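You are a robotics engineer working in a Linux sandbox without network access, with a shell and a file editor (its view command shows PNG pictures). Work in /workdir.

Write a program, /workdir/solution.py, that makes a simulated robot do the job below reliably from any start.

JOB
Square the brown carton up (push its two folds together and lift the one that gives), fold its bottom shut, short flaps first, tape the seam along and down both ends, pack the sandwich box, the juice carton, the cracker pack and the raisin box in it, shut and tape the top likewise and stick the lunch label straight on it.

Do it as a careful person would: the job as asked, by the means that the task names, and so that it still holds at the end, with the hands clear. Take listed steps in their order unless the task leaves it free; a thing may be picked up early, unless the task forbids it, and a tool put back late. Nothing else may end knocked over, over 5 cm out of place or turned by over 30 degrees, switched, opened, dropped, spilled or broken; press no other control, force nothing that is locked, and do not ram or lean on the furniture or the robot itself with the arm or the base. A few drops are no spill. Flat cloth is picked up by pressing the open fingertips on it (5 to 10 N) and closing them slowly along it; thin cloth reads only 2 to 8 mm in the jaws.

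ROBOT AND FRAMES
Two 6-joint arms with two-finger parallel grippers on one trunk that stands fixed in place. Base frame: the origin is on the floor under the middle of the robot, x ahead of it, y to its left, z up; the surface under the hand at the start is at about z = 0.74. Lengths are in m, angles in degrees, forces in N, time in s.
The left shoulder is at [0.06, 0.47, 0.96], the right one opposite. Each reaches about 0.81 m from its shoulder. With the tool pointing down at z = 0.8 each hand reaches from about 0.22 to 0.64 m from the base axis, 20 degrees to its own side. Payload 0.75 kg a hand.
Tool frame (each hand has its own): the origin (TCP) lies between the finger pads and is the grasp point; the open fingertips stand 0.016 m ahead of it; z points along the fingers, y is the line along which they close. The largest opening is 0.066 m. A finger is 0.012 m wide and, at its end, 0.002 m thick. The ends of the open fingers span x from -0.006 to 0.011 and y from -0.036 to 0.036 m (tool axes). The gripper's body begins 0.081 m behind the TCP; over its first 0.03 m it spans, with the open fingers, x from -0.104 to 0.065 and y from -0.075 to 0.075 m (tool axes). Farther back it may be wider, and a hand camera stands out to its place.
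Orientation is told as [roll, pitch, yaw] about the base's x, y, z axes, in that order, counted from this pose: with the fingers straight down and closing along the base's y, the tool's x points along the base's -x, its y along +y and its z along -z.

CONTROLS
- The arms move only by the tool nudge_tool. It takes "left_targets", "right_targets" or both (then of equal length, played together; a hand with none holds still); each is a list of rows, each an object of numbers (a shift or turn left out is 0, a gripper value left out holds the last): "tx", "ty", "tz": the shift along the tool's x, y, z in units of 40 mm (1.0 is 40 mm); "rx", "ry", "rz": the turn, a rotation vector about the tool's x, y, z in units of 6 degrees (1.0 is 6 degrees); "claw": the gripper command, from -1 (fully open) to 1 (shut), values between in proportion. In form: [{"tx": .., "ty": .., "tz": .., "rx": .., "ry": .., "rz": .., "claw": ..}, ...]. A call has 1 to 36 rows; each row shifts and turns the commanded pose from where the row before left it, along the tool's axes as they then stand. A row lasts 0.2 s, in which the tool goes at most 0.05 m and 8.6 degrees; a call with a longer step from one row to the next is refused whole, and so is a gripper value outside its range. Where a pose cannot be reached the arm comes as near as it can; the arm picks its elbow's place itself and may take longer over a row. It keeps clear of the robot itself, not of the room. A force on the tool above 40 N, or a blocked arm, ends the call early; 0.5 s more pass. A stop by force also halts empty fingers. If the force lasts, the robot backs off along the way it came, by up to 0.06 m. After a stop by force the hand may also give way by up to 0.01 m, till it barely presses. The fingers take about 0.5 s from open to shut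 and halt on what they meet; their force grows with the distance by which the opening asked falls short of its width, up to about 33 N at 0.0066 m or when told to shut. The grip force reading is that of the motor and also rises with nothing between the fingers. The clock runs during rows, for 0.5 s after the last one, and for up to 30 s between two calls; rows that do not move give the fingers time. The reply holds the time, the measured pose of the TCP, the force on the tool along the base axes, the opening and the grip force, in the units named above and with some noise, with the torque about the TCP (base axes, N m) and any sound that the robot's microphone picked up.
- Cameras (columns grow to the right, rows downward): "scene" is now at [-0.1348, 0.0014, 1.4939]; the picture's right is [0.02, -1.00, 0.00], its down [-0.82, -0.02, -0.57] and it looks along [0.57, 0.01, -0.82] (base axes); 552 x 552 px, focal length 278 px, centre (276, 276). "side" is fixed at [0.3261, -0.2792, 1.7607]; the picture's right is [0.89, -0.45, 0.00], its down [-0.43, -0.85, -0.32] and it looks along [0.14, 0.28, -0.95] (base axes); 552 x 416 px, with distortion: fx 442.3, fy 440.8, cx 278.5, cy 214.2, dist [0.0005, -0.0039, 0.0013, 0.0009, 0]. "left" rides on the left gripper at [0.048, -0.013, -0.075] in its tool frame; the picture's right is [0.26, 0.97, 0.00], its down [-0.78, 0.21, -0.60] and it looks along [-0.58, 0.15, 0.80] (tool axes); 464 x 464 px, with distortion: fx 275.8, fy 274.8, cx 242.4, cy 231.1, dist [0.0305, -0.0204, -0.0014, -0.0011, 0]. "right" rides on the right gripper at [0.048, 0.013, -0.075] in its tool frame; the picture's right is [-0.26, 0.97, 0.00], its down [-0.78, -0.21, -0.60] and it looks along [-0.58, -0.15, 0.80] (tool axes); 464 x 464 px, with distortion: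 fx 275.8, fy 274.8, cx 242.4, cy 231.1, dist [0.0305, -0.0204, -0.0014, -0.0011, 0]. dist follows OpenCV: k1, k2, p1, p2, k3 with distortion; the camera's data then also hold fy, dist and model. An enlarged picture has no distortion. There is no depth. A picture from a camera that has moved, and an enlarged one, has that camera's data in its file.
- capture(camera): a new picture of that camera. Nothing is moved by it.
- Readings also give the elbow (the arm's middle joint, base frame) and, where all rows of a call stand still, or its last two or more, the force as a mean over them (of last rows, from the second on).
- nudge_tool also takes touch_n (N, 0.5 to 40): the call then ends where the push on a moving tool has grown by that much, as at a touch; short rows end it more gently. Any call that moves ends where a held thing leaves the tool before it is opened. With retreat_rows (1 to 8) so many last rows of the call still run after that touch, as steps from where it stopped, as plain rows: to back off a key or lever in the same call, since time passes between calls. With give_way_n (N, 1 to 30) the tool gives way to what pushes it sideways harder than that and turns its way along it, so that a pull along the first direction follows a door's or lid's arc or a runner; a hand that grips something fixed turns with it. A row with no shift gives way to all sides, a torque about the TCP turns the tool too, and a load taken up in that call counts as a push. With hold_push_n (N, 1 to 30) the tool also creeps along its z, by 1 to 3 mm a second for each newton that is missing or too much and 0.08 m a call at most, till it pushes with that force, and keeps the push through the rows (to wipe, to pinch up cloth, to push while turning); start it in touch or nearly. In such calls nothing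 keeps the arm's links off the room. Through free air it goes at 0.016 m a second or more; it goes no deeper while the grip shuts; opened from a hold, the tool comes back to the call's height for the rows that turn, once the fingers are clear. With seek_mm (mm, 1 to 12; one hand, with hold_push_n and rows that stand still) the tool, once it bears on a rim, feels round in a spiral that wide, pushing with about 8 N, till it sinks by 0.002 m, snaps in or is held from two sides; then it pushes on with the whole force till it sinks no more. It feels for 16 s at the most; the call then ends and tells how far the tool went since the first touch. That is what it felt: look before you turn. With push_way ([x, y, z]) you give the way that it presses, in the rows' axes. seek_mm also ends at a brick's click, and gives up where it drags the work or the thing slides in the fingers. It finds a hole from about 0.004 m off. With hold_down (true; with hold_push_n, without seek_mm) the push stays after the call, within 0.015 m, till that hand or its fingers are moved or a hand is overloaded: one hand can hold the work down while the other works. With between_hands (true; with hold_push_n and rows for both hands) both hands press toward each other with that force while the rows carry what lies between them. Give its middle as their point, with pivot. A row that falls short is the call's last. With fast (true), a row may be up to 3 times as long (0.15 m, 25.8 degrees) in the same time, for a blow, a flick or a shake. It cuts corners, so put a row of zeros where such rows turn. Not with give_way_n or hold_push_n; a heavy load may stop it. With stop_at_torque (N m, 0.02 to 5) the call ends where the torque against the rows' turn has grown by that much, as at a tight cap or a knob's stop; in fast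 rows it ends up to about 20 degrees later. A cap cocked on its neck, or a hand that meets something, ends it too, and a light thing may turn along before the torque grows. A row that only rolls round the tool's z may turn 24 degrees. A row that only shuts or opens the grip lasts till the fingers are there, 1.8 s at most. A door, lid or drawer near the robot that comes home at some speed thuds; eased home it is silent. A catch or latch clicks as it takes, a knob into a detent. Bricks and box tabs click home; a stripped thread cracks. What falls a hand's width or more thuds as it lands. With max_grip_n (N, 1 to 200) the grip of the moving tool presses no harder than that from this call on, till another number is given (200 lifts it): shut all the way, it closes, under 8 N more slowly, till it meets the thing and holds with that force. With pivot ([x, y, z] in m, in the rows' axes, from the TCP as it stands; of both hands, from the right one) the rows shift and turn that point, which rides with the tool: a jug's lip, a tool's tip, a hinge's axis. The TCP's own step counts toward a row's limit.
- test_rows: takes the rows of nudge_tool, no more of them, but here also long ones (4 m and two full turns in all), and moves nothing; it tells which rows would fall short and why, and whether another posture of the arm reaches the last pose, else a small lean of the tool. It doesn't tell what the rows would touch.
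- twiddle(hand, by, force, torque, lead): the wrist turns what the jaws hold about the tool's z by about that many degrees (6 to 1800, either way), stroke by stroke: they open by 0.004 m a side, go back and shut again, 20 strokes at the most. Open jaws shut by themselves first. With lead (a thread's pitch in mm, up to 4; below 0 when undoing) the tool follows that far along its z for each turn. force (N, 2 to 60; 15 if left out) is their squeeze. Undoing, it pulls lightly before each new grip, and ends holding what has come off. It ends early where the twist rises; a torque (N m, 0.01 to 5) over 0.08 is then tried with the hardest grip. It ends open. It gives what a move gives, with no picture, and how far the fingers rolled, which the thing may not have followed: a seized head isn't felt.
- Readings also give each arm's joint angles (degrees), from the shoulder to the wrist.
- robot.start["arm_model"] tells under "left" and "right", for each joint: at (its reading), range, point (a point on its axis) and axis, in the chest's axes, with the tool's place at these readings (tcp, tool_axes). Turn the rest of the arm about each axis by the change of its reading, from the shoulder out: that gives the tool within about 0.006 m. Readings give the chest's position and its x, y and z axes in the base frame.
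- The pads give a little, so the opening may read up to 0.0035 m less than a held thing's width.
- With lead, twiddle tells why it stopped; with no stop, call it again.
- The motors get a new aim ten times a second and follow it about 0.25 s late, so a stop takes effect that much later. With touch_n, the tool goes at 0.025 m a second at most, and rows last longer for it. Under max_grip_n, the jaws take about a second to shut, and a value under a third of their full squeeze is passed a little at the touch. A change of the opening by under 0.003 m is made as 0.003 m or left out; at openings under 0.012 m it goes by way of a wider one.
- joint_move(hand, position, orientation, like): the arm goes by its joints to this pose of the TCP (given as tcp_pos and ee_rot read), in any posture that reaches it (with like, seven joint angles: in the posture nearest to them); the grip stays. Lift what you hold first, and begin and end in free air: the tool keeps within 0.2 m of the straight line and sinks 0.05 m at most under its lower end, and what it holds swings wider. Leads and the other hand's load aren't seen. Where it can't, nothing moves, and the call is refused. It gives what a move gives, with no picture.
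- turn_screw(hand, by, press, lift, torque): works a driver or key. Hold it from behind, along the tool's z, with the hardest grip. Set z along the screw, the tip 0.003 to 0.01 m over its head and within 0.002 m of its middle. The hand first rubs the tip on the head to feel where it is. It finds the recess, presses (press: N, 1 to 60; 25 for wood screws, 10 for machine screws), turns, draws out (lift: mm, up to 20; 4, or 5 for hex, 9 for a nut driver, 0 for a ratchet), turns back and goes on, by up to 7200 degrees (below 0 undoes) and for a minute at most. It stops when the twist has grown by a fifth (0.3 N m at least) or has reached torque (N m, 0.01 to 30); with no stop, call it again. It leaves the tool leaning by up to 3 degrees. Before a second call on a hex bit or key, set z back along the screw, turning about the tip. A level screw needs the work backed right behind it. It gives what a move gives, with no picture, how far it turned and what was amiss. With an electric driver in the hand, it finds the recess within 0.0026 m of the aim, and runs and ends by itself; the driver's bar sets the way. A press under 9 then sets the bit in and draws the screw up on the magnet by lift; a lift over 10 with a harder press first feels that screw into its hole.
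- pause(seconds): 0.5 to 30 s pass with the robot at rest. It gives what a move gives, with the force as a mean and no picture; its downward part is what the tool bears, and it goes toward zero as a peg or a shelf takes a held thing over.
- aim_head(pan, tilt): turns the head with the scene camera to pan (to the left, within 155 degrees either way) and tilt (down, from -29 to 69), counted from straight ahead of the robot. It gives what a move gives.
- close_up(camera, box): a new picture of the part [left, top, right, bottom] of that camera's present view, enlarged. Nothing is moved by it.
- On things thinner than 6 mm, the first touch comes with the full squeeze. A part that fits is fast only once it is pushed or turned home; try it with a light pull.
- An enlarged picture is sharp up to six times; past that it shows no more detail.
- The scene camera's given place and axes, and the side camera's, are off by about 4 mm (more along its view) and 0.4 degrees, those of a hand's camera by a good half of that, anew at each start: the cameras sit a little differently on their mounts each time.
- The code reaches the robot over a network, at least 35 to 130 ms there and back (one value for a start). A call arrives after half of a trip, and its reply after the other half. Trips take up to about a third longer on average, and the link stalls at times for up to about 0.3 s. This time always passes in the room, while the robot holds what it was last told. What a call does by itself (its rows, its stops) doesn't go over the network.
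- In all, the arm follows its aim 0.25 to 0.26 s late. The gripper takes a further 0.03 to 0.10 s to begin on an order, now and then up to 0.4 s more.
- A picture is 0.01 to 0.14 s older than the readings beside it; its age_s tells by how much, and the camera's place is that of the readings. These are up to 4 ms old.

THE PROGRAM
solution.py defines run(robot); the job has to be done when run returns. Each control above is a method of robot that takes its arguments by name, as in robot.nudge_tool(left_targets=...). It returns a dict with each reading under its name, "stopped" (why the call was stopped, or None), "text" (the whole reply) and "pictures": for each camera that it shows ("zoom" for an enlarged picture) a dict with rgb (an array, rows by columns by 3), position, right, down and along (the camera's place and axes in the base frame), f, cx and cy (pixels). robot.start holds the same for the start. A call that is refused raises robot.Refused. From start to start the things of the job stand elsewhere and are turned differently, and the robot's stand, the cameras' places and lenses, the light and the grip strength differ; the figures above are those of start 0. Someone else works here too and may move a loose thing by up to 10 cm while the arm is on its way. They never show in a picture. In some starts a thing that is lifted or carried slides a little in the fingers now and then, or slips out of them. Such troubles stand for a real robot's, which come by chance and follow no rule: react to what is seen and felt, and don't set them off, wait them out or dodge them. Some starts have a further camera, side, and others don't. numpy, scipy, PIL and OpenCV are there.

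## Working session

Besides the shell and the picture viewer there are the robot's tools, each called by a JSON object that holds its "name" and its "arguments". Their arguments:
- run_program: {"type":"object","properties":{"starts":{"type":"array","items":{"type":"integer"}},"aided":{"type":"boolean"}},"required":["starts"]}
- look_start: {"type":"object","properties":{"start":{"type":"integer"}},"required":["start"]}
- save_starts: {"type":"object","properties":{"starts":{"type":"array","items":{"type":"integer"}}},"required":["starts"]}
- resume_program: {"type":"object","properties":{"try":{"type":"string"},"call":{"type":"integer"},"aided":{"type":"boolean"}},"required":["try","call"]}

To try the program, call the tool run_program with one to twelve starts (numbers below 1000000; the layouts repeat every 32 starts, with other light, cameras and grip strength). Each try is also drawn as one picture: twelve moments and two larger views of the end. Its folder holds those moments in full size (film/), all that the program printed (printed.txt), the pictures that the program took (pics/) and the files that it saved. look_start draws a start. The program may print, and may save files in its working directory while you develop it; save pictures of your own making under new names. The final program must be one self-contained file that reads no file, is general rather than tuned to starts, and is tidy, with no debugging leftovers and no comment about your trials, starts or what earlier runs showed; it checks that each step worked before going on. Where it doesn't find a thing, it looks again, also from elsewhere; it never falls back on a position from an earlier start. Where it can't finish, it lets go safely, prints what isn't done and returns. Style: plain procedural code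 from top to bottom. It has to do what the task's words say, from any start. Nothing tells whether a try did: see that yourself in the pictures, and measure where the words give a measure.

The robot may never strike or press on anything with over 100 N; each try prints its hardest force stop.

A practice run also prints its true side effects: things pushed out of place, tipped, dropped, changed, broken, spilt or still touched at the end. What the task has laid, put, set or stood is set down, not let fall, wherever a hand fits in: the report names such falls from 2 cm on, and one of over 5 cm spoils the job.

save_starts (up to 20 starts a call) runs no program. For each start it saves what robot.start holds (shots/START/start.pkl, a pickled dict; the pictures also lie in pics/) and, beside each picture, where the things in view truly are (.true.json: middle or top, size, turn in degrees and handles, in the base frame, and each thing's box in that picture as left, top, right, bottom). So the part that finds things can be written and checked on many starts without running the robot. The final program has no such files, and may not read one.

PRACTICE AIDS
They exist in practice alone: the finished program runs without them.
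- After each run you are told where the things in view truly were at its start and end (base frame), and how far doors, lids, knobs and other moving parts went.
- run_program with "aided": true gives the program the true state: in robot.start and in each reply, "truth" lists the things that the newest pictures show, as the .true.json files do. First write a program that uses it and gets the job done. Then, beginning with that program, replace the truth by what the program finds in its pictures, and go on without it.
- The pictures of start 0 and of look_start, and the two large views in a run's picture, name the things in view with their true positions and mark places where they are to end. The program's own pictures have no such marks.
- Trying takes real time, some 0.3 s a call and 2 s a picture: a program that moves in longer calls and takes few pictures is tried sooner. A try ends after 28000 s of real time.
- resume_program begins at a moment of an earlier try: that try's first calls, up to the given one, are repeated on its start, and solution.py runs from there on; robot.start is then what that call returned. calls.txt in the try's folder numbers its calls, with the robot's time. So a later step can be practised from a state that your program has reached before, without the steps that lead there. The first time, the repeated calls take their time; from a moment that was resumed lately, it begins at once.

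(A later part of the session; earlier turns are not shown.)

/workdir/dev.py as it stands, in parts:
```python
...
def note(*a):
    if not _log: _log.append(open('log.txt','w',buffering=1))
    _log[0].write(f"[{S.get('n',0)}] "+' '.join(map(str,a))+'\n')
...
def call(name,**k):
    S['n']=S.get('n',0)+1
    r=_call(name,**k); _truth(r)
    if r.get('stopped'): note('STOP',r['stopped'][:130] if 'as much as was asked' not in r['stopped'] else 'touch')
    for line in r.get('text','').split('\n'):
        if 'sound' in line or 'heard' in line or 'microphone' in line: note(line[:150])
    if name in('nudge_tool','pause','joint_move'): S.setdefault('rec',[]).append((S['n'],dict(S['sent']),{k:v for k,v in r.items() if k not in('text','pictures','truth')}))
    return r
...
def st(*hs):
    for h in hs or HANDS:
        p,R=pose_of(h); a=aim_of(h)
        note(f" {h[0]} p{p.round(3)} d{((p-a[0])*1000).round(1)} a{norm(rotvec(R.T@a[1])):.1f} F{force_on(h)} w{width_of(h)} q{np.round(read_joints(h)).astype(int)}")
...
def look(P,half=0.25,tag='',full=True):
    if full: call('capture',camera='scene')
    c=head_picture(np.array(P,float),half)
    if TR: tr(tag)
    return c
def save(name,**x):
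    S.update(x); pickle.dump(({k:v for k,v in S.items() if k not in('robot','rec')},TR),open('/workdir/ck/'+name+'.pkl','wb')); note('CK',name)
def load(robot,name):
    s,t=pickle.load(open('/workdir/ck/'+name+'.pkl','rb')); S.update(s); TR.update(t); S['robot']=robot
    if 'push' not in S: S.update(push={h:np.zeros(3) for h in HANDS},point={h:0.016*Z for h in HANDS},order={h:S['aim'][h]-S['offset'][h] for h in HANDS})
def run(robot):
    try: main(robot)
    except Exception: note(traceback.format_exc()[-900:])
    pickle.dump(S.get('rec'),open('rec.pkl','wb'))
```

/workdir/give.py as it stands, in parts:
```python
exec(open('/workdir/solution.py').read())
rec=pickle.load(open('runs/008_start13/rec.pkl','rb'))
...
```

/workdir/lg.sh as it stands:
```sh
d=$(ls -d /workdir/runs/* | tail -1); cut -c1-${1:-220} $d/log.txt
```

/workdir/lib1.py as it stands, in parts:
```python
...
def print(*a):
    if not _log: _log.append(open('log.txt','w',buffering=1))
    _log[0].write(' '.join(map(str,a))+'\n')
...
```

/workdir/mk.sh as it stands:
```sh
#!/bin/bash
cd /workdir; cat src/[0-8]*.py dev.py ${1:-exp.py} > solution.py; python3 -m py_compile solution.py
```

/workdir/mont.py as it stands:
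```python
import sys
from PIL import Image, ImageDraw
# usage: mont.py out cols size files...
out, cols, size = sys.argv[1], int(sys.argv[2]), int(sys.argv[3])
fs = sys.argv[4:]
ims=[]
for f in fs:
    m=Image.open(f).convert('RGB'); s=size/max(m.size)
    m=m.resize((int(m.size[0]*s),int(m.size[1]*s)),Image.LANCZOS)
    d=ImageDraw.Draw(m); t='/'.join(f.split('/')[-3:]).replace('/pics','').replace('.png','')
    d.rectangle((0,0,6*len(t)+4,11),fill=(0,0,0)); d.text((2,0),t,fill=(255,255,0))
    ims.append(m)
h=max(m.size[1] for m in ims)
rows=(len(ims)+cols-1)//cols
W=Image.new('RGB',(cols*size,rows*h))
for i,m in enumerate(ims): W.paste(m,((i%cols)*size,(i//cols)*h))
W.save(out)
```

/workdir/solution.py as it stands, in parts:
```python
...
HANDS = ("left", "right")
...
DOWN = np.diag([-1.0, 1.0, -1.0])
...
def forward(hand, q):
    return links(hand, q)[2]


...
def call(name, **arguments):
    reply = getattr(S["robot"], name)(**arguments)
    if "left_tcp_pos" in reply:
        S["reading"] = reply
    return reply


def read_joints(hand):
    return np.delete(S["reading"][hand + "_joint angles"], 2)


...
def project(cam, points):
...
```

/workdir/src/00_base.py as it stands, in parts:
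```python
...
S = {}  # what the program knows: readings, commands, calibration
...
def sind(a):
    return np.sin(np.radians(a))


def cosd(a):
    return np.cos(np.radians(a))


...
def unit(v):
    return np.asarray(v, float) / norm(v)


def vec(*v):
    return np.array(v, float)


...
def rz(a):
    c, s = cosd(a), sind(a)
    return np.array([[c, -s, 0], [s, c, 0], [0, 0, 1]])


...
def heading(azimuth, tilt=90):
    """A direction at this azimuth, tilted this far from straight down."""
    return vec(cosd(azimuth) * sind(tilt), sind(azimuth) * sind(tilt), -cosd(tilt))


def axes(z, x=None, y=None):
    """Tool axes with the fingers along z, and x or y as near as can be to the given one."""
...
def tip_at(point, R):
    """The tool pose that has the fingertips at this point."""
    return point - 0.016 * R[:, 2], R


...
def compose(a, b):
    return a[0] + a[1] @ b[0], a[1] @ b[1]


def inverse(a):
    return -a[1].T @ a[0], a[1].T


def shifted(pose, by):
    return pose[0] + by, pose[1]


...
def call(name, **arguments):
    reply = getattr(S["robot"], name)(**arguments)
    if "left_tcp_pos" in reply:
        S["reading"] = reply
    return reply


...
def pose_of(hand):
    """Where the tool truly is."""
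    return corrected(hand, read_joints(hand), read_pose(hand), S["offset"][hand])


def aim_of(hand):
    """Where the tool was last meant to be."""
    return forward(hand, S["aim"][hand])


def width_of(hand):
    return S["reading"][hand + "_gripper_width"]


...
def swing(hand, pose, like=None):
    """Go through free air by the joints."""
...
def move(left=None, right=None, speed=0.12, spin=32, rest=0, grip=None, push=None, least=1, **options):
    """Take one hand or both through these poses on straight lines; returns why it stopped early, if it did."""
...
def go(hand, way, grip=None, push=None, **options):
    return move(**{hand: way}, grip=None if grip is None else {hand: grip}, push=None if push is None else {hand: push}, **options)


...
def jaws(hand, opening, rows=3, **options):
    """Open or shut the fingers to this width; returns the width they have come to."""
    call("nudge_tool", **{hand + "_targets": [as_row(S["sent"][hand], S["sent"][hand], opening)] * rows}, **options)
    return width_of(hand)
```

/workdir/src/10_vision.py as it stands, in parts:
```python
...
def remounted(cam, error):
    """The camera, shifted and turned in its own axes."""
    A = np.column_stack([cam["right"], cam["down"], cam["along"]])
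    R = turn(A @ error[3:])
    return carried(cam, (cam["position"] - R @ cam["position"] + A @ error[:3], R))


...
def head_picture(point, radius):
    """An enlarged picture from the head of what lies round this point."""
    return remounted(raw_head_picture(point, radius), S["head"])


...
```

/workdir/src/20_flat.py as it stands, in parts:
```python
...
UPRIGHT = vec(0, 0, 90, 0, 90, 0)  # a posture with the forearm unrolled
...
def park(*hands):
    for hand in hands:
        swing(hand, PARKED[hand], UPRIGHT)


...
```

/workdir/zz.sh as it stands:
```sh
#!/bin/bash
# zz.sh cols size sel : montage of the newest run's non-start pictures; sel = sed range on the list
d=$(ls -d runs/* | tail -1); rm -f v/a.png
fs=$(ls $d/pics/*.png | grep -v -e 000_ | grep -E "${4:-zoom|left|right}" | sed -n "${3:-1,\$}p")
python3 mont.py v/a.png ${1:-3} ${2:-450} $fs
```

{"name": "resume_program", "arguments": {"try": "012_start13", "call": 74, "aided": true}}

```text
start 13: the program ran to its end; ended at 100 s after 11 calls; force stops 0; side effects: none; picture: runs/015_start13/film.png
truly, at the start (base frame, m): brown carton middle [0.434, 0.088, 0.742], turned -79.0 degrees; sandwich box middle [0.519, 0.501, 0.764], turned 3.0 degrees; brown carton inside top [0.391, 0.079, 0.818], turned -79.0 degrees; juice carton middle [0.524, 0.423, 0.763], turned 3.0 degrees; cracker pack middle [0.527, 0.35, 0.758], turned 3.0 degrees; raisin box middle [0.531, 0.28, 0.755], turned 3.0 degrees; lunch label middle [0.506, -0.289, 0.815], turned -84.0 degrees; brown carton back bottom flap middle [0.375, -0.076, 0.751], turned to 0.0 degrees (shut 90.0, open 0.0); brown carton back wall middle [0.462, -0.06, 0.751], turned to 178.0 degrees (shut 90.0, open 0.0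); brown carton front bottom flap middle [0.347, 0.071, 0.742], turned to 0.0 degrees (shut 90.0, open 0.0); brown carton left bottom flap middle [0.345, 0.102, 0.748], turned to 0.0 degrees (shut 90.0, open 0.0); brown carton left wall middle [0.429, 0.117, 0.748], turned to 2.0 degrees (shut 90.0, open 0.0); brown carton back top flap middle [0.549, -0.043, 0.751], turned to 0.0 degrees (shut 90.0, open 0.0); brown carton front top flap middle [0.522, 0.104, 0.742], turned to 0.0 degrees (shut 90.0, open 0.0); brown carton left top flap middle [0.512, 0.133, 0.748], turned to 0.0 degrees (shut 90.0, open 0.0); lunch tray middle [0.525, 0.393, 0.745], turned 3.0 degrees
truly, at the end (base frame, m): brown carton middle [0.413, 0.145, 0.747], turned -90.0 degrees; sandwich box middle [0.519, 0.501, 0.764], turned 3.0 degrees; brown carton inside top [0.368, 0.142, 0.824], turned -90.0 degrees; juice carton middle [0.524, 0.423, 0.763], turned 3.0 degrees; cracker pack middle [0.527, 0.35, 0.758], turned 3.0 degrees; raisin box middle [0.531, 0.28, 0.755], turned 3.0 degrees; lunch label middle [0.506, -0.289, 0.815], turned -84.0 degrees; brown carton back wall middle [0.412, 0.001, 0.793], turned to 160.7 degrees (shut 90.0, open 0.0); brown carton back bottom flap middle [0.323, 0.002, 0.793], turned to 0.0 degrees (shut 90.0, open 0.0); brown carton back top flap middle [0.501, 0.001, 0.793], turned to 0.0 degrees (shut 90.0, open 0.0); brown carton right bottom flap middle [0.327, -0.032, 0.763], turned to -0.0 degrees (shut 90.0, open 0.0); brown carton left wall middle [0.413, 0.179, 0.777], turned to 19.3 degrees (shut 90.0, open 0.0); brown carton left bottom flap middle [0.328, 0.179, 0.777], turned to 0.0 degrees (shut 90.0, open 0.0); brown carton left top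 flap middle [0.498, 0.179, 0.777], turned to 0.0 degrees (shut 90.0, open 0.0); lunch tray middle [0.525, 0.393, 0.745], turned 3.0 degrees; brown carton front bottom flap middle [0.324, 0.146, 0.747], turned to 0.2 degrees (shut 90.0, open 0.0)
truly, parts that move: brown carton back bottom flap turns from 90 (shut) to 0 (open) degrees: 0 at the start, 0 to 0 on the way, 0 at the end; brown carton back wall turns from 90 (shut) to 0 (open) degrees: 178 at the start, 110.8 to 178 on the way, 160.7 at the end; brown carton front bottom flap turns from 90 (shut) to 0 (open) degrees: 0 at the start, 0 to 0.2 on the way, 0.2 at the end; brown carton left bottom flap turns from 90 (shut) to 0 (open) degrees: 0 at the start, 0 to 0 on the way, 0 at the end; brown carton left wall turns from 90 (shut) to 0 (open) degrees: 2 at the start, 2 to 69.3 on the way, 19.3 at the end; brown carton back top flap turns from 90 (shut) to 0 (open) degrees: 0 at the start, 0 to 0 on the way, 0 at the end; brown carton front top flap turns from 90 (shut) to 0 (open) degrees: 0 at the start, 0 to 0 on the way, 0 at the end; brown carton left top flap turns from 90 (shut) to 0 (open) degrees: 0 at the start, 0 to 0 on the way, 0 at the end
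```

```bash
cd /workdir && ./lg.sh; ./zz.sh 4 350
```

```text
[75]  l p[0.408 0.196 0.757] d[ 0.2 -2.3  0.8] a1.1 F[1.3 5.6 1.8] w0.0 q[ 32  31 116  47  21 -13]
[75]  r p[ 0.411 -0.158  0.829] d[ 3.1 -2.9  0.8] a0.3 F[ 1.4 -8.  -4.2] w0.0 q[ 43  26 100  -1  40  47]
[76] 30 c[0.411, 0.089, 0.742] y-90.0 t0 lw=27 rw=27
[77]  l p[0.408 0.201 0.756] d[0.  0.2 0.9] a0.5 F[0.5 2.9 2.6] w0.0 q[ 28  32 119  76  25 -43]
[77]  r p[ 0.418 -0.113  0.879] d[ 7.9 -8.8  5.5] a1.0 F[ -7.7 -14.6   3.9] w0.0 q[ 53  31  82 -20  61  64]
[78] 60 c[0.413, 0.091, 0.742] y-88.0 t0 lw=51 rw=51
[79]  l p[0.408 0.202 0.756] d[0.3 0.8 1. ] a0.3 F[-0.4  3.6  7.2] w0.0 q[ 26  33 120  82  28 -50]
[79]  r p[ 0.422 -0.07   0.902] d[10.7 -7.5 13.2] a1.4 F[ -5.9 -15.7   8.6] w0.0 q[ 58  40  63 -26  76  64]
[80] 78 c[0.416, 0.092, 0.742] y-87.0 t0 lw=69 rw=69
[83] alone c[0.413, 0.145, 0.747] y-90.0 t3 lw=19 rw=19
[83] CK c
[84]  r p[ 0.41  -0.008  0.886] d[-1.3 -2.5 -5.1] a1.1 F[ -9.1 -18.   -1.5] w0.0 q[ 62  56  35 -24  89  61]
[85] 100 c[0.413, 0.145, 0.747] y-90.0 t3 lw=19 rw=19
[85] Traceback (most recent call last):
  File "solution.py", line 706, in run
    try: main(robot)
         ~~~~^^^^^^^
  File "solution.py", line 726, in main
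    go('right',[C(a) for a in np.linspace(105,120,4)],speed=0.06,push=-2*Z); st('right'); look(O+0.07*Z,0.26,120,False)
    ~~^^^^^^^^^^^^^^^^^^^^^^^^^^^^^^^^^^^^^^^^^^^^^^^^^^^^^^^^^^^^^^^^^^^^^
  File "solution.py", line 325, in go
    return move(**{hand: way}, grip=None if grip is None else {hand: grip}, push=None if push is None else {hand: push}, **options)
  File "solution.py", line 281, in move
    joints[h].append(nearest_posture(h, pose, joints[h][-1]))
                     ~~~~~~~~~~~~~~~^^^^^^^^^^^^^^^^^^^^^^^^
  File "solution.py", line 166, in nearest_posture
    raise Trouble(f"the {hand} hand cannot reach {np.round(pose[0], 3)}")
<run_path>.Trouble: the right hand cannot reach [0.411 0.014 0.887]
```

View /workdir/v/a.png

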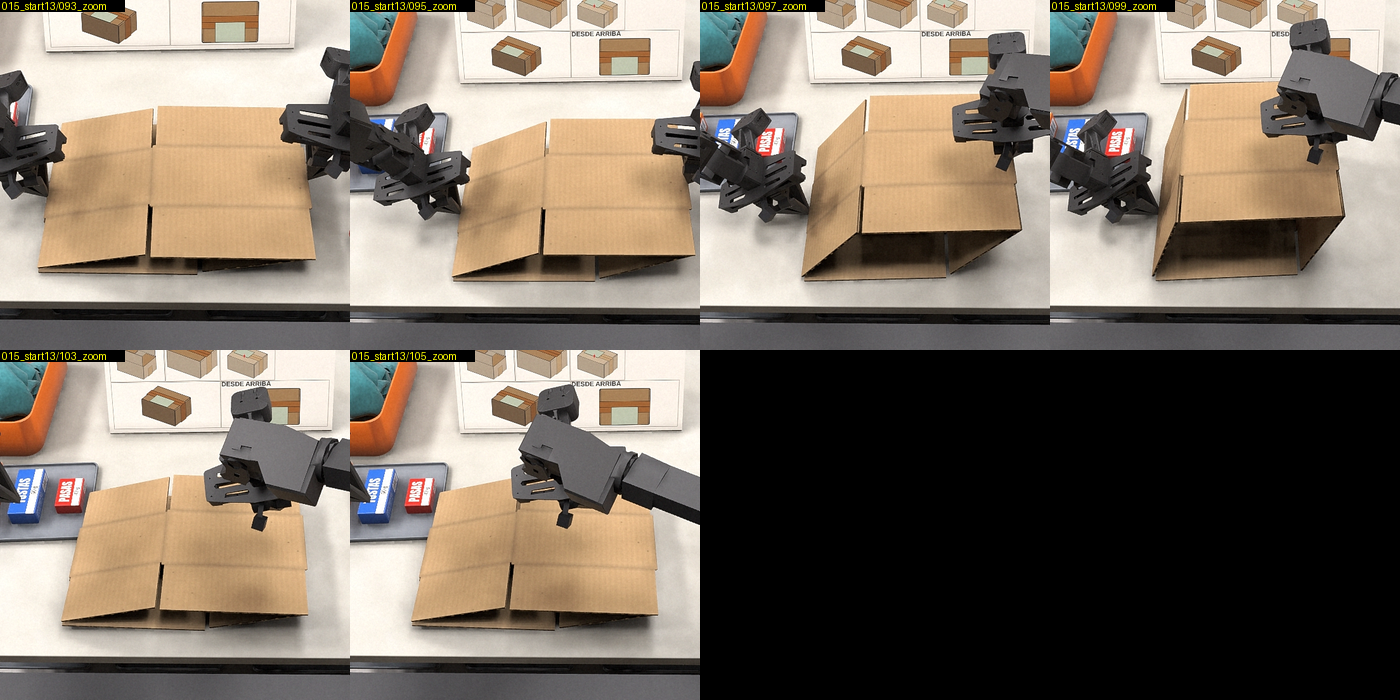

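```bash
cd /workdir && cat > exp.py <<'EOF'
GRASP=(vec(-0.06,-0.017,-0.004),np.diag([1.0,-1,-1]))
ROLLER=vec(0.141,-0.047,0)
def gun_tool(centre,d,n,p):
    h=d*cosd(p)+n*sind(p); y=n*cosd(p)-d*sind(p); R=np.column_stack([-h,y,np.cross(-h,y)])
    return compose((centre-R@ROLLER,R),GRASP)
def main(robot):
    load(robot,'b')
    move(shifted(aim_of('left'),0.15*Z),shifted(aim_of('right'),0.15*Z)); park('right')
    look(vec(0.35,-0.3,0.76),0.22); note([k for k in TR]); g=TR['tape gun']; note(g)
    RL=axes(heading(-40,20),x=-X)
    swing('left',tip_at(vec(0.49,0.14,0.82),RL)); go('left',tip_at(vec(0.49,0.14,0.753),RL),speed=0.05); go('left',aim_of('left'),push=-12*Z,least=3)
    G=(vec(*g['centre']),rz(g['yaw'])); T=compose(G,GRASP)
    swing('right',shifted(T,0.08*Z),UPRIGHT); go('right',T,grip=0.05,speed=0.08); st('right')
    jaws('right',0); st('right')
    S['load']['right']=(0.3,vec(0.08,-0.015,0))
    go('right',shifted(T,0.15*Z),speed=0.08,rest=3); st('right'); look(vec(0.33,-0.3,0.9),0.2); note(TR['tape gun'])
    e=heading(150); P=vec(0.47,-0.1,0.753)
    swing('right',gun_tool(P+0.08*Z,e,Z,50)); call('pause',seconds=1); st('right'); look(P+0.15*Z,0.22); note(TR['tape gun'])
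    T=gun_tool(P+0.08*Z,e,Z,50); note('expected',compose(pose_of('right'),inverse(GRASP))[0])
    save('e')
EOF
./mk.sh
```

```text
(no output)
```

{"name": "resume_program", "arguments": {"try": "009_start13", "call": 59, "aided": true}}

```text
start 13: the program ran to its end; ended at 76 s after 4 calls; force stops 0; side effects: none; picture: runs/016_start13/film.png
truly, at the start (base frame, m): brown carton middle [0.434, 0.088, 0.742], turned -79.0 degrees; sandwich box middle [0.519, 0.501, 0.764], turned 3.0 degrees; brown carton inside top [0.391, 0.079, 0.818], turned -79.0 degrees; juice carton middle [0.524, 0.423, 0.763], turned 3.0 degrees; cracker pack middle [0.527, 0.35, 0.758], turned 3.0 degrees; raisin box middle [0.531, 0.28, 0.755], turned 3.0 degrees; lunch label middle [0.506, -0.289, 0.815], turned -84.0 degrees; brown carton back bottom flap middle [0.375, -0.076, 0.751], turned to 0.0 degrees (shut 90.0, open 0.0); brown carton back wall middle [0.462, -0.06, 0.751], turned to 178.0 degrees (shut 90.0, open 0.0); brown carton front bottom flap middle [0.347, 0.071, 0.742], turned to 0.0 degrees (shut 90.0, open 0.0); brown carton left bottom flap middle [0.345, 0.102, 0.748], turned to 0.0 degrees (shut 90.0, open 0.0); brown carton left wall middle [0.429, 0.117, 0.748], turned to 2.0 degrees (shut 90.0, open 0.0); brown carton back top flap middle [0.549, -0.043, 0.751], turned to 0.0 degrees (shut 90.0, open 0.0); brown carton front top flap middle [0.522, 0.104, 0.742], turned to 0.0 degrees (shut 90.0, open 0.0); brown carton left top flap middle [0.512, 0.133, 0.748], turned to 0.0 degrees (shut 90.0, open 0.0); lunch tray middle [0.525, 0.393, 0.745], turned 3.0 degrees
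truly, at the end (base frame, m): brown carton middle [0.408, 0.085, 0.742], turned -90.0 degrees; sandwich box middle [0.519, 0.501, 0.764], turned 3.0 degrees; brown carton inside top [0.363, 0.085, 0.818], turned -90.0 degrees; juice carton middle [0.524, 0.423, 0.763], turned 3.0 degrees; cracker pack middle [0.527, 0.35, 0.758], turned 3.0 degrees; raisin box middle [0.531, 0.28, 0.755], turned 3.0 degrees; lunch label middle [0.506, -0.289, 0.815], turned -84.0 degrees; brown carton left wall middle [0.408, 0.115, 0.748], turned to 2.0 degrees (shut 90.0, open 0.0); brown carton left bottom flap middle [0.323, 0.115, 0.748], turned to 0.0 degrees (shut 90.0, open 0.0); brown carton left top flap middle [0.493, 0.115, 0.748], turned to 0.0 degrees (shut 90.0, open 0.0); brown carton front bottom flap middle [0.319, 0.085, 0.742], turned to 0.1 degrees (shut 90.0, open 0.0); brown carton front top flap middle [0.496, 0.085, 0.742], turned to 0.1 degrees (shut 90.0, open 0.0); lunch tray middle [0.525, 0.393, 0.745], turned 3.0 degrees; brown carton back wall middle [0.408, -0.065, 0.751], turned to 178.0 degrees (shut 90.0, open 0.0); brown carton back bottom flap middle [0.319, -0.065, 0.751], turned to 0.0 degrees (shut 90.0, open 0.0); brown carton back top flap middle [0.496, -0.065, 0.751], turned to 0.0 degrees (shut 90.0, open 0.0)
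truly, parts that move: brown carton back bottom flap turns from 90 (shut) to 0 (open) degrees: 0 at the start, 0 to 0 on the way, 0 at the end; brown carton back wall turns from 90 (shut) to 0 (open) degrees: 178 at the start, 178 to 178 on the way, 178 at the end; brown carton front bottom flap turns from 90 (shut) to 0 (open) degrees: 0 at the start, 0 to 0.1 on the way, 0.1 at the end; brown carton left bottom flap turns from 90 (shut) to 0 (open) degrees: 0 at the start, 0 to 0 on the way, 0 at the end; brown carton left wall turns from 90 (shut) to 0 (open) degrees: 2 at the start, 2 to 2 on the way, 2 at the end; brown carton back top flap turns from 90 (shut) to 0 (open) degrees: 0 at the start, 0 to 0 on the way, 0 at the end; brown carton front top flap turns from 90 (shut) to 0 (open) degrees: 0 at the start, 0 to 0.1 on the way, 0.1 at the end; brown carton left top flap turns from 90 (shut) to 0 (open) degrees: 0 at the start, 0 to 0 on the way, 0 at the end
```

```bash
cd /workdir && ./lg.sh 400; ./zz.sh 3 500
```

```text
[63]  c[0.408, 0.085, 0.742] y-90.0 t0 lw=2
[63] ['brown carton', 'sandwich box', 'inside', 'juice carton', 'cracker pack', 'raisin box', 'lunch label', 'back bottom flap', 'back wall', 'front bottom flap', 'left bottom flap', 'left wall', 'back top flap', 'front top flap', 'left top flap', 'lunch tray', 'label feeder', 'red tape gun', 'right bottom flap', 'right wall', 'right top flap']
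[63] Traceback (most recent call last):
  File "solution.py", line 706, in run
    try: main(robot)
         ~~~~^^^^^^^
  File "solution.py", line 717, in main
    look(vec(0.35,-0.3,0.76),0.22); note([k for k in TR]); g=TR['tape gun']; note(g)
                                                             ~~^^^^^^^^^^^^
KeyError: 'tape gun'
```

View /workdir/v/a.png

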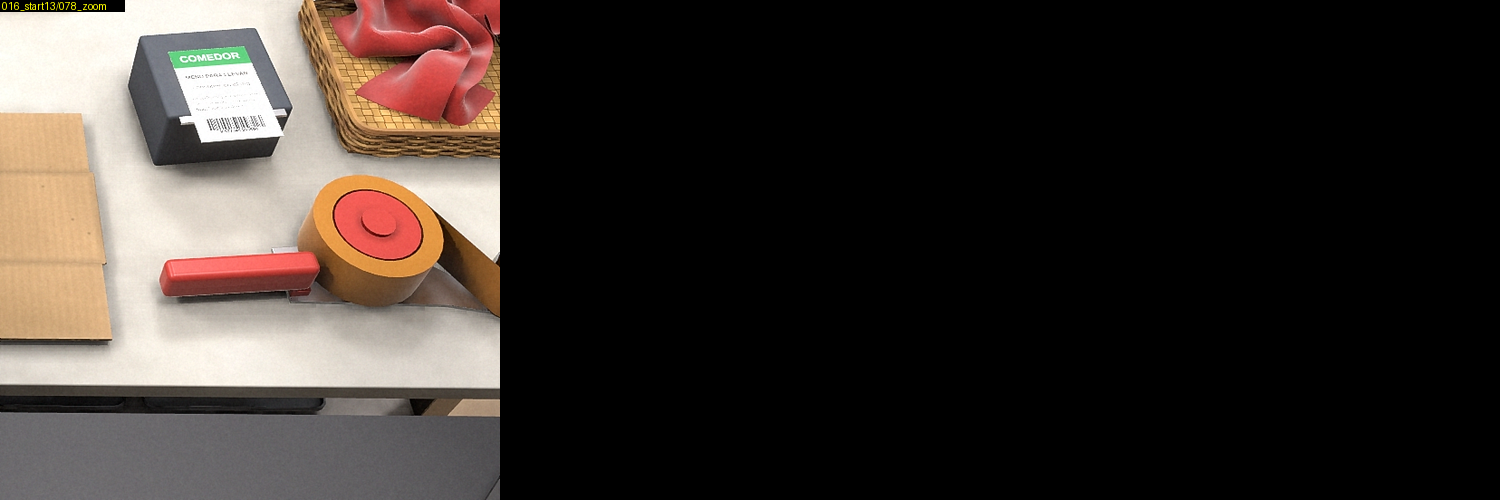

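```bash
cd /workdir && sed -i "s/TR\['tape gun'\]/TR['red tape gun']/g; s/note(\[k for k in TR\]); //" exp.py && cat > dry.py <<'EOF'
import os,sys
exec(open('/workdir/solution.py').read())
os.chdir('/tmp')
save=lambda name,**x: S.update(x)
class Fake:
    class Refused(Exception): pass
    def __getattr__(s,name):
        def f(**k):
            r=dict(S['reading']); r.update(stopped=None,text='',truth=None)
            for h in HANDS:
                q=S['aim'][h]-S['offset'][h]; p,R=forward(h,q)
                r[h+'_joint angles']=np.insert(q,2,0); r[h+'_tcp_pos']=p; r[h+'_ee_rot']=Rotation.from_matrix(R@DOWN).as_euler('xyz',degrees=True)
            v=dict(S['view']); r['pictures']={c:v for c in('scene','zoom','left','right')}
            return r
        return f
_load=load
def load(robot,name):
    _load(robot,name); TR.setdefault('red tape gun',dict(centre=[0.33,-0.36,0.769],yaw=-88,n=0))
run(Fake())
t=open('/tmp/log.txt').read()
print(t[t.find('Traceback'):] if 'Traceback' in t or 'File "' in t else 'dry ok')
if len(sys.argv)>1: print(t)
EOF
cat > mk.sh <<'EOF'
#!/bin/bash
cd /workdir; cat src/[0-8]*.py dev.py ${1:-exp.py} > solution.py; python3 dry.py 2>&1 | tail -${2:-8} | cut -c1-200
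EOF
./mk.sh
```

```text
dry ok
```

{"name": "resume_program", "arguments": {"try": "009_start13", "call": 59, "aided": true}}

```text
start 13: the program ran to its end; ended at 89 s after 14 calls; force stops 0; side effects: lunch carton left top is still touched; lunch tape gun is still touched; picture: runs/017_start13/film.png
truly, at the start (base frame, m): brown carton middle [0.434, 0.088, 0.742], turned -79.0 degrees; sandwich box middle [0.519, 0.501, 0.764], turned 3.0 degrees; brown carton inside top [0.391, 0.079, 0.818], turned -79.0 degrees; juice carton middle [0.524, 0.423, 0.763], turned 3.0 degrees; cracker pack middle [0.527, 0.35, 0.758], turned 3.0 degrees; raisin box middle [0.531, 0.28, 0.755], turned 3.0 degrees; lunch label middle [0.506, -0.289, 0.815], turned -84.0 degrees; brown carton back bottom flap middle [0.375, -0.076, 0.751], turned to 0.0 degrees (shut 90.0, open 0.0); brown carton back wall middle [0.462, -0.06, 0.751], turned to 178.0 degrees (shut 90.0, open 0.0); brown carton front bottom flap middle [0.347, 0.071, 0.742], turned to 0.0 degrees (shut 90.0, open 0.0); brown carton left bottom flap middle [0.345, 0.102, 0.748], turned to 0.0 degrees (shut 90.0, open 0.0); brown carton left wall middle [0.429, 0.117, 0.748], turned to 2.0 degrees (shut 90.0, open 0.0); brown carton back top flap middle [0.549, -0.043, 0.751], turned to 0.0 degrees (shut 90.0, open 0.0); brown carton front top flap middle [0.522, 0.104, 0.742], turned to 0.0 degrees (shut 90.0, open 0.0); brown carton left top flap middle [0.512, 0.133, 0.748], turned to 0.0 degrees (shut 90.0, open 0.0); lunch tray middle [0.525, 0.393, 0.745], turned 3.0 degrees
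truly, at the end (base frame, m): brown carton middle [0.408, 0.085, 0.742], turned -90.0 degrees; sandwich box middle [0.519, 0.501, 0.764], turned 3.0 degrees; brown carton inside top [0.364, 0.085, 0.819], turned -90.0 degrees; juice carton middle [0.524, 0.423, 0.763], turned 3.0 degrees; cracker pack middle [0.527, 0.35, 0.758], turned 3.0 degrees; raisin box middle [0.531, 0.28, 0.755], turned 3.0 degrees; lunch label middle [0.506, -0.289, 0.815], turned -84.0 degrees; brown carton left top flap middle [0.493, 0.114, 0.748], turned to 0.2 degrees (shut 90.0, open 0.0); brown carton front top flap middle [0.497, 0.084, 0.742], turned to 0.1 degrees (shut 90.0, open 0.0); brown carton left wall middle [0.408, 0.115, 0.748], turned to 2.0 degrees (shut 90.0, open 0.0); red tape gun middle [0.362, -0.356, 0.868], turned -86.0 degrees; brown carton left bottom flap middle [0.324, 0.115, 0.748], turned to 0.0 degrees (shut 90.0, open 0.0); brown carton front bottom flap middle [0.319, 0.085, 0.742], turned to 0.1 degrees (shut 90.0, open 0.0); brown carton back top flap middle [0.497, -0.066, 0.751], turned to 0.0 degrees (shut 90.0, open 0.0); brown carton back wall middle [0.408, -0.065, 0.751], turned to 178.0 degrees (shut 90.0, open 0.0); label feeder middle [0.532, -0.287, 0.777], turned -84.0 degrees
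truly, parts that move: brown carton back bottom flap turns from 90 (shut) to 0 (open) degrees: 0 at the start, 0 to 0 on the way, 0 at the end; brown carton back wall turns from 90 (shut) to 0 (open) degrees: 178 at the start, 178 to 178 on the way, 178 at the end; brown carton front bottom flap turns from 90 (shut) to 0 (open) degrees: 0 at the start, 0 to 0.1 on the way, 0.1 at the end; brown carton left bottom flap turns from 90 (shut) to 0 (open) degrees: 0 at the start, 0 to 0 on the way, 0 at the end; brown carton left wall turns from 90 (shut) to 0 (open) degrees: 2 at the start, 2 to 2 on the way, 2 at the end; brown carton back top flap turns from 90 (shut) to 0 (open) degrees: 0 at the start, 0 to 0 on the way, 0 at the end; brown carton front top flap turns from 90 (shut) to 0 (open) degrees: 0 at the start, 0 to 0.1 on the way, 0.1 at the end; brown carton left top flap turns from 90 (shut) to 0 (open) degrees: 0 at the start, 0 to 0.3 on the way, 0.2 at the end
```

```bash
cd /workdir && ./lg.sh 400; ./zz.sh 2 600 2,3
```

```text
[63]  c[0.408, 0.085, 0.742] y-90.0 t0 lw=2
[63] {'name': 'red tape gun', 'centre': [0.359, -0.366, 0.769], 'size': [0.307, 0.125, 0.058], 'yaw': -86.0, 'tilt': 0, 'foot_top_z': [0.74, 0.798], 'handles': [[0.335, -0.274, 0.769]], 'n': 55}
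[68]  r p[ 0.337 -0.307  0.765] d[-0.4  0.5 -0.3] a0.5 F[1.5 1.3 3.2] w0.0502 q[ 31  21 127   2  30 -62]
[69]  r p[ 0.337 -0.307  0.764] d[-0.7  0.3 -1.4] a0.3 F[1.7 1.4 7.7] w0.0218 q[ 31  21 127   1  30 -61]
[70]  r p[ 0.337 -0.308  0.914] d[-1.  -0.7 -0.9] a0.2 F[  0.5  -0.1 -10.1] w0.0218 q[ 31   0 119   2  59 -62]
[72]  c[0.408, 0.085, 0.742] y-90.0 t0 lw=2
[72] {'name': 'red tape gun', 'centre': [0.362, -0.356, 0.868], 'size': [0.307, 0.125, 0.058], 'yaw': -86.0, 'tilt': 48, 'foot_top_z': [0.734, 1.003], 'handles': [[0.34, -0.295, 0.939]], 'n': 72}
[73]  call last):
  File "solution.py", line 706, in run
    try: main(robot)
         ~~~~^^^^^^^
  File "solution.py", line 726, in main
    swing('right',gun_tool(P+0.08*Z,e,Z,50)); call('pause',seconds=1); st('right'); look(P+0.15*Z,0.22); note(TR['red tape gun'])
    ~~~~~^^^^^^^^^^^^^^^^^^^^^^^^^^^^^^^^^^^
  File "solution.py", line 255, in swing
    reply = call("joint_move", hand=hand, position=p.tolist(), orientation=angles.tolist(),
                 like=np.insert(order, 2, 0).tolist())
  File "solution.py", line 677, in call
    r=_call(name,**k); _truth(r)
  File "solution.py", line 187, in call
    reply = getattr(S["robot"], name)(**arguments)
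    return self._answer()
           ~~~~~~~~~~~~^^
Refused: it found no way there; nothing moved
```

View /workdir/v/a.png

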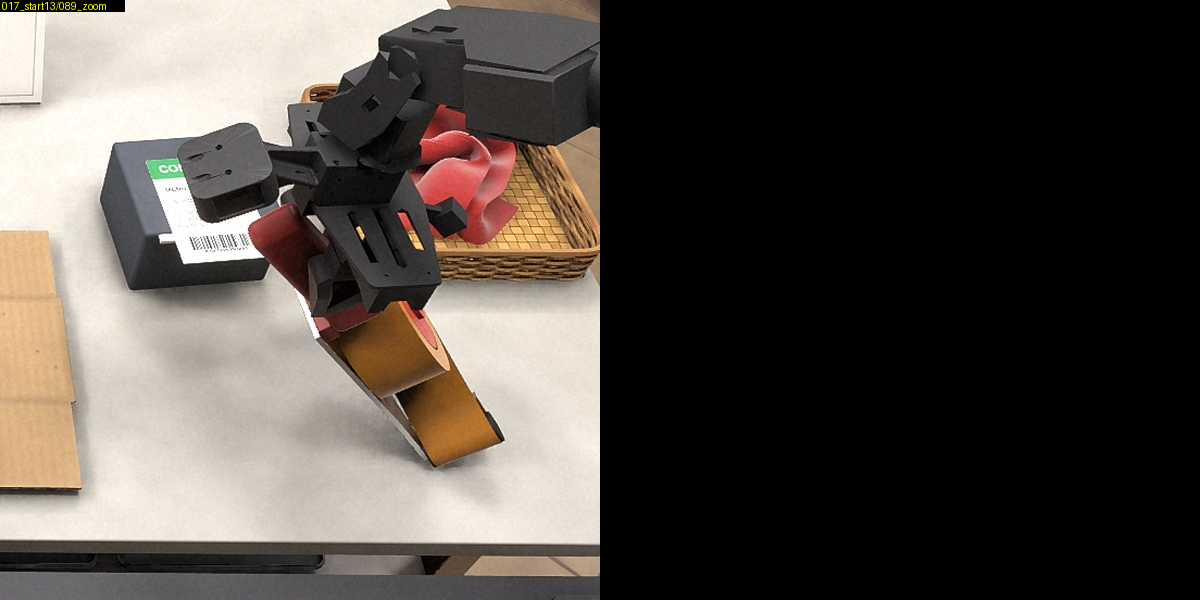

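```bash
cd /workdir && cat > exp.py <<'EOF'
def main(robot):
    load(robot,'cal13'); out=[]
    cam=remounted(S['view'],S['head'])
    P=vec(0.36,-0.12,0.95); d=unit(P-cam['position']); side=unit(np.cross(Z,d)); up=np.cross(d,side)
    z=unit(0.85*side-0.5*up)
    for R,g in ((axes(z,y=d),0.0),(axes(z,x=-d),0.0),(axes(z,x=-d),0.066),(axes(z,x=d),0.02)):
        swing('right',(P+0.06*z,R),UPRIGHT); jaws('right',g); c=head_picture(P,0.17); out.append((c,pose_of('right')))
    pickle.dump(out,open('grip.pkl','wb'))
EOF
./mk.sh
```

```text
dry ok
```

{"name": "resume_program", "arguments": {"try": "008_start13", "call": 46, "aided": true}}

```text
start 13: the program ran to its end; ended at 66 s after 12 calls; force stops 0; side effects: none; picture: runs/018_start13/film.png
truly, at the start (base frame, m): brown carton middle [0.434, 0.088, 0.742], turned -79.0 degrees; sandwich box middle [0.519, 0.501, 0.764], turned 3.0 degrees; brown carton inside top [0.391, 0.079, 0.818], turned -79.0 degrees; juice carton middle [0.524, 0.423, 0.763], turned 3.0 degrees; cracker pack middle [0.527, 0.35, 0.758], turned 3.0 degrees; raisin box middle [0.531, 0.28, 0.755], turned 3.0 degrees; lunch label middle [0.506, -0.289, 0.815], turned -84.0 degrees; brown carton back bottom flap middle [0.375, -0.076, 0.751], turned to 0.0 degrees (shut 90.0, open 0.0); brown carton back wall middle [0.462, -0.06, 0.751], turned to 178.0 degrees (shut 90.0, open 0.0); brown carton front bottom flap middle [0.347, 0.071, 0.742], turned to 0.0 degrees (shut 90.0, open 0.0); brown carton left bottom flap middle [0.345, 0.102, 0.748], turned to 0.0 degrees (shut 90.0, open 0.0); brown carton left wall middle [0.429, 0.117, 0.748], turned to 2.0 degrees (shut 90.0, open 0.0); brown carton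 back top flap middle [0.549, -0.043, 0.751], turned to 0.0 degrees (shut 90.0, open 0.0); brown carton front top flap middle [0.522, 0.104, 0.742], turned to 0.0 degrees (shut 90.0, open 0.0); brown carton left top flap middle [0.512, 0.133, 0.748], turned to 0.0 degrees (shut 90.0, open 0.0); lunch tray middle [0.525, 0.393, 0.745], turned 3.0 degrees
truly, at the end (base frame, m): brown carton middle [0.434, 0.088, 0.742], turned -79.0 degrees; sandwich box middle [0.519, 0.501, 0.764], turned 3.0 degrees; brown carton inside top [0.391, 0.079, 0.818], turned -79.0 degrees; juice carton middle [0.524, 0.423, 0.763], turned 3.0 degrees; cracker pack middle [0.527, 0.35, 0.758], turned 3.0 degrees; raisin box middle [0.531, 0.28, 0.755], turned 3.0 degrees; lunch label middle [0.506, -0.289, 0.815], turned -84.0 degrees; brown carton back bottom flap middle [0.375, -0.076, 0.751], turned to 0.0 degrees (shut 90.0, open 0.0); brown carton right bottom flap middle [0.384, -0.105, 0.744], turned to -0.0 degrees (shut 90.0, open 0.0); brown carton back wall middle [0.462, -0.06, 0.751], turned to 178.0 degrees (shut 90.0, open 0.0); brown carton front bottom flap middle [0.347, 0.071, 0.742], turned to 0.0 degrees (shut 90.0, open 0.0); brown carton left bottom flap middle [0.345, 0.102, 0.748], turned to 0.0 degrees (shut 90.0, open 0.0); brown carton left wall middle [0.429, 0.117, 0.748], turned to 2.0 degrees (shut 90.0, open 0.0); brown carton back top flap middle [0.549, -0.043, 0.751], turned to 0.0 degrees (shut 90.0, open 0.0); brown carton front top flap middle [0.522, 0.104, 0.742], turned to 0.0 degrees (shut 90.0, open 0.0); brown carton left top flap middle [0.512, 0.133, 0.748], turned to 0.0 degrees (shut 90.0, open 0.0)
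truly, parts that move: brown carton back bottom flap turns from 90 (shut) to 0 (open) degrees: 0 at the start, 0 to 0 on the way, 0 at the end; brown carton back wall turns from 90 (shut) to 0 (open) degrees: 178 at the start, 178 to 178 on the way, 178 at the end; brown carton front bottom flap turns from 90 (shut) to 0 (open) degrees: 0 at the start, 0 to 0 on the way, 0 at the end; brown carton left bottom flap turns from 90 (shut) to 0 (open) degrees: 0 at the start, 0 to 0 on the way, 0 at the end; brown carton left wall turns from 90 (shut) to 0 (open) degrees: 2 at the start, 2 to 2 on the way, 2 at the end; brown carton back top flap turns from 90 (shut) to 0 (open) degrees: 0 at the start, 0 to 0 on the way, 0 at the end; brown carton front top flap turns from 90 (shut) to 0 (open) degrees: 0 at the start, 0 to 0 on the way, 0 at the end; brown carton left top flap turns from 90 (shut) to 0 (open) degrees: 0 at the start, 0 to 0 on the way, 0 at the end
```

```bash
cd /workdir && ./lg.sh; cat > gripview.py <<'EOF'
exec(open('solution.py').read())
import glob
out=pickle.load(open(sorted(glob.glob('runs/*/grip.pkl'))[-1],'rb')); ims=[]
for k,(c,(p,R)) in enumerate(out):
    a=R[:,0] if k==0 else R[:,1]
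    zz,aa=np.meshgrid(np.arange(-0.23,0.03,0.0004),np.arange(0.12,-0.12,-0.0004))
    at=(project(c,p+zz[...,None]*R[:,2]+aa[...,None]*a)-0.5).astype(np.float32)
    im=cv2.remap(c['rgb'],at[...,0],at[...,1],cv2.INTER_CUBIC); im=(255*(im/255.)**0.6).astype(np.uint8)
    for z in range(-22,4,2):
        x=int((z/100+0.23)/0.0004); im[::3,x]=(255,0,0); cv2.putText(im,str(z*10),(x-12,12),0,0.35,(0,0,255))
    for v in range(-10,12,2):
        y=int((0.12-v/100)/0.0004); im[y,::3]=(255,0,0); cv2.putText(im,str(v*10),(0,y),0,0.35,(0,0,255))
    ims.append(im)
cv2.imwrite('v/a.png',np.vstack([np.hstack(ims[:2]),np.hstack(ims[2:])])[...,::-1])
EOF
python3 gripview.py
```

```text
cut: /workdir/runs/018_start13/log.txt: No such file or directory
```

View /workdir/v/a.png

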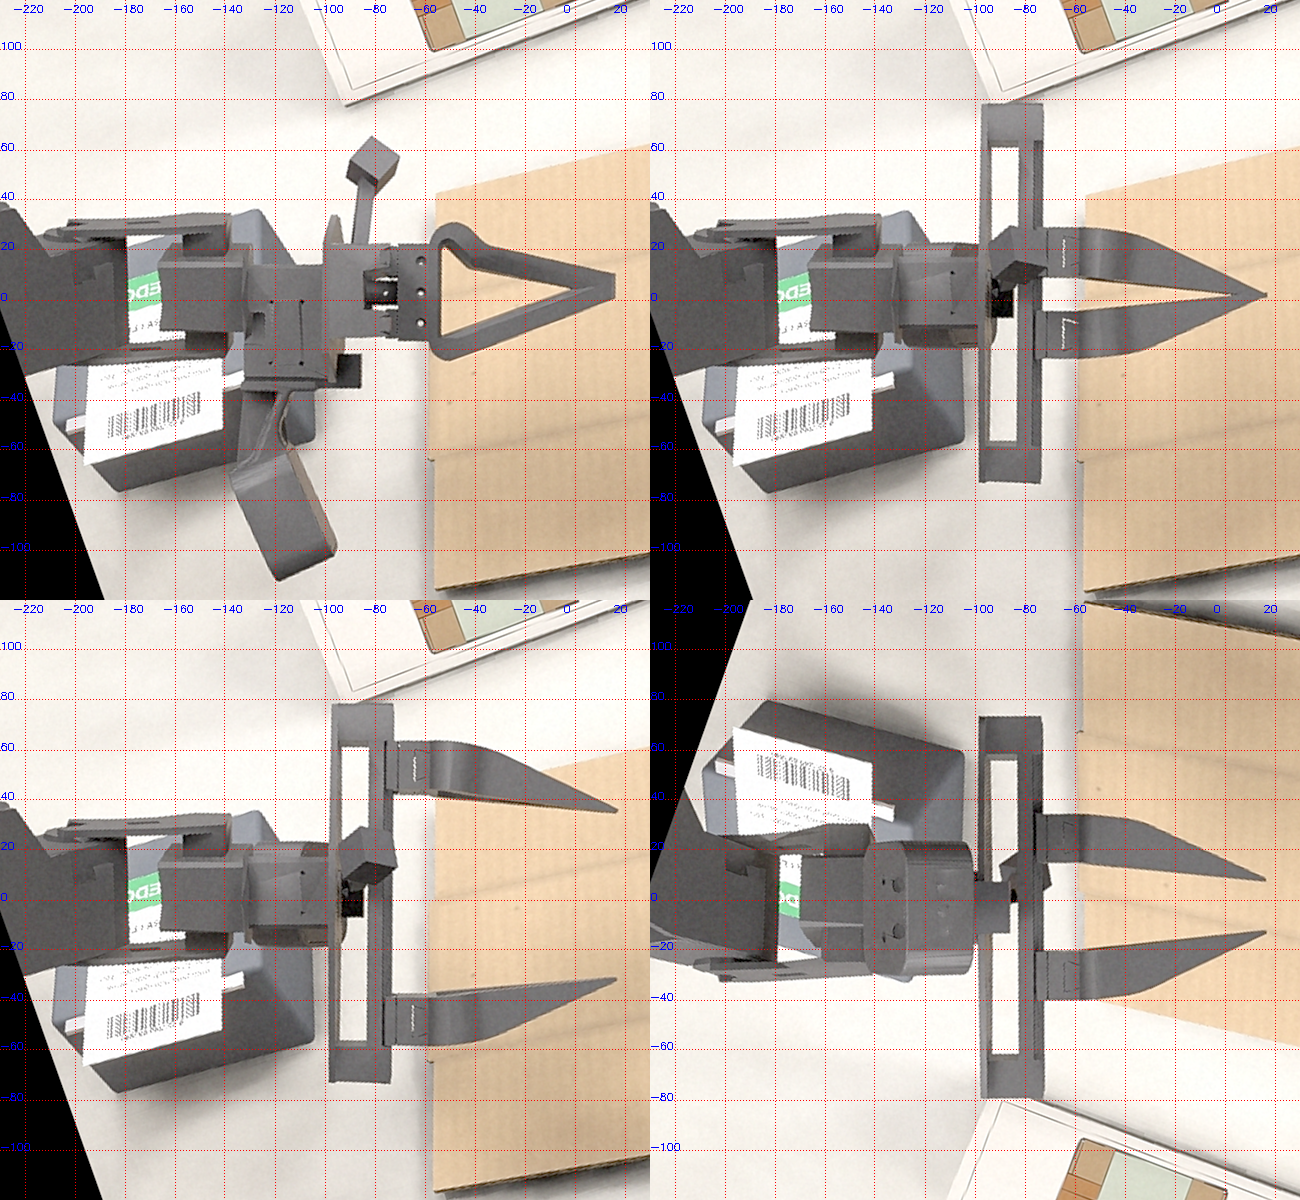

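```bash
cd /workdir
cat > exp.py <<'EOF'
GRASP=(vec(-0.05,-0.017,-0.010),np.diag([1.0,-1,-1]))
def rel(tag=''):
    call('capture',camera='scene'); g=TR['red tape gun']; p,R=pose_of('right')
    note(tag,'c',((vec(*g['centre'])-p)@R*1000).round(),'h',((vec(*g['handles'][0])-p)@R*1000).round(),g['tilt'],g['n'],width_of('right'))
def main(robot):
    load(robot,'b')
    move(shifted(aim_of('left'),0.15*Z),shifted(aim_of('right'),0.15*Z)); park('right')
    look(vec(0.35,-0.3,0.76),0.22); g=TR['red tape gun']
    RL=axes(heading(-40,20),x=-X)
    swing('left',tip_at(vec(0.49,0.14,0.82),RL)); go('left',tip_at(vec(0.49,0.14,0.753),RL),speed=0.05); go('left',aim_of('left'),push=-12*Z,least=3)
    G=(vec(*g['centre']),rz(g['yaw'])); T=compose(G,GRASP)
    swing('right',shifted(T,0.08*Z),UPRIGHT); save('g0'); go('right',T,grip=0.05,speed=0.08); st('right')
    jaws('right',0); st('right'); rel('held'); save('g1')
    S['load']['right']=(0.3,vec(0.07,-0.015,0))
    for h in (0.03,0.1,0.2,0.26):
        go('right',shifted(T,h*Z),speed=0.08,rest=3); st('right'); rel(h)
    go('right',shifted(T,0.24*Z),speed=0.08,rest=3); st('right'); head_picture(T[0]+0.17*Z,0.2)
    save('e')
EOF
./mk.sh
```

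```text
dry ok
```

{"name": "resume_program", "arguments": {"try": "009_start13", "call": 59, "aided": true}}

```text
start 13: the program ran to its end; ended at 96 s after 21 calls; force stops 0; side effects: lunch carton left top is still touched; lunch tape gun is still touched; picture: runs/019_start13/film.png
truly, at the start (base frame, m): brown carton middle [0.434, 0.088, 0.742], turned -79.0 degrees; sandwich box middle [0.519, 0.501, 0.764], turned 3.0 degrees; brown carton inside top [0.391, 0.079, 0.818], turned -79.0 degrees; juice carton middle [0.524, 0.423, 0.763], turned 3.0 degrees; cracker pack middle [0.527, 0.35, 0.758], turned 3.0 degrees; raisin box middle [0.531, 0.28, 0.755], turned 3.0 degrees; lunch label middle [0.506, -0.289, 0.815], turned -84.0 degrees; brown carton back bottom flap middle [0.375, -0.076, 0.751], turned to 0.0 degrees (shut 90.0, open 0.0); brown carton back wall middle [0.462, -0.06, 0.751], turned to 178.0 degrees (shut 90.0, open 0.0); brown carton front bottom flap middle [0.347, 0.071, 0.742], turned to 0.0 degrees (shut 90.0, open 0.0); brown carton left bottom flap middle [0.345, 0.102, 0.748], turned to 0.0 degrees (shut 90.0, open 0.0); brown carton left wall middle [0.429, 0.117, 0.748], turned to 2.0 degrees (shut 90.0, open 0.0); brown carton back top flap middle [0.549, -0.043, 0.751], turned to 0.0 degrees (shut 90.0, open 0.0); brown carton front top flap middle [0.522, 0.104, 0.742], turned to 0.0 degrees (shut 90.0, open 0.0); brown carton left top flap middle [0.512, 0.133, 0.748], turned to 0.0 degrees (shut 90.0, open 0.0); lunch tray middle [0.525, 0.393, 0.745], turned 3.0 degrees
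truly, at the end (base frame, m): brown carton middle [0.408, 0.084, 0.742], turned -90.0 degrees; sandwich box middle [0.519, 0.501, 0.764], turned 3.0 degrees; brown carton inside top [0.364, 0.085, 0.819], turned -90.0 degrees; juice carton middle [0.524, 0.423, 0.763], turned 3.0 degrees; cracker pack middle [0.527, 0.35, 0.758], turned 3.0 degrees; raisin box middle [0.531, 0.28, 0.755], turned 3.0 degrees; lunch label middle [0.506, -0.289, 0.815], turned -84.0 degrees; brown carton left top flap middle [0.493, 0.114, 0.748], turned to 0.2 degrees (shut 90.0, open 0.0); brown carton front top flap middle [0.497, 0.084, 0.742], turned to 0.1 degrees (shut 90.0, open 0.0); red tape gun middle [0.367, -0.361, 0.97], turned -83.0 degrees; brown carton left wall middle [0.409, 0.115, 0.748], turned to 2.0 degrees (shut 90.0, open 0.0); brown carton left bottom flap middle [0.324, 0.115, 0.748], turned to 0.0 degrees (shut 90.0, open 0.0); brown carton front bottom flap middle [0.32, 0.085, 0.742], turned to 0.1 degrees (shut 90.0, open 0.0); brown carton back top flap middle [0.497, -0.066, 0.751], turned to 0.0 degrees (shut 90.0, open 0.0); brown carton back wall middle [0.408, -0.065, 0.751], turned to 178.0 degrees (shut 90.0, open 0.0); lunch tray middle [0.525, 0.393, 0.745], turned 3.0 degrees
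truly, parts that move: brown carton back bottom flap turns from 90 (shut) to 0 (open) degrees: 0 at the start, 0 to 0 on the way, 0 at the end; brown carton back wall turns from 90 (shut) to 0 (open) degrees: 178 at the start, 178 to 178 on the way, 178 at the end; brown carton front bottom flap turns from 90 (shut) to 0 (open) degrees: 0 at the start, 0 to 0.1 on the way, 0.1 at the end; brown carton left bottom flap turns from 90 (shut) to 0 (open) degrees: 0 at the start, 0 to 0 on the way, 0 at the end; brown carton left wall turns from 90 (shut) to 0 (open) degrees: 2 at the start, 2 to 2 on the way, 2 at the end; brown carton back top flap turns from 90 (shut) to 0 (open) degrees: 0 at the start, 0 to 0 on the way, 0 at the end; brown carton front top flap turns from 90 (shut) to 0 (open) degrees: 0 at the start, 0 to 0.1 on the way, 0.1 at the end; brown carton left top flap turns from 90 (shut) to 0 (open) degrees: 0 at the start, 0 to 0.3 on the way, 0.2 at the end
```

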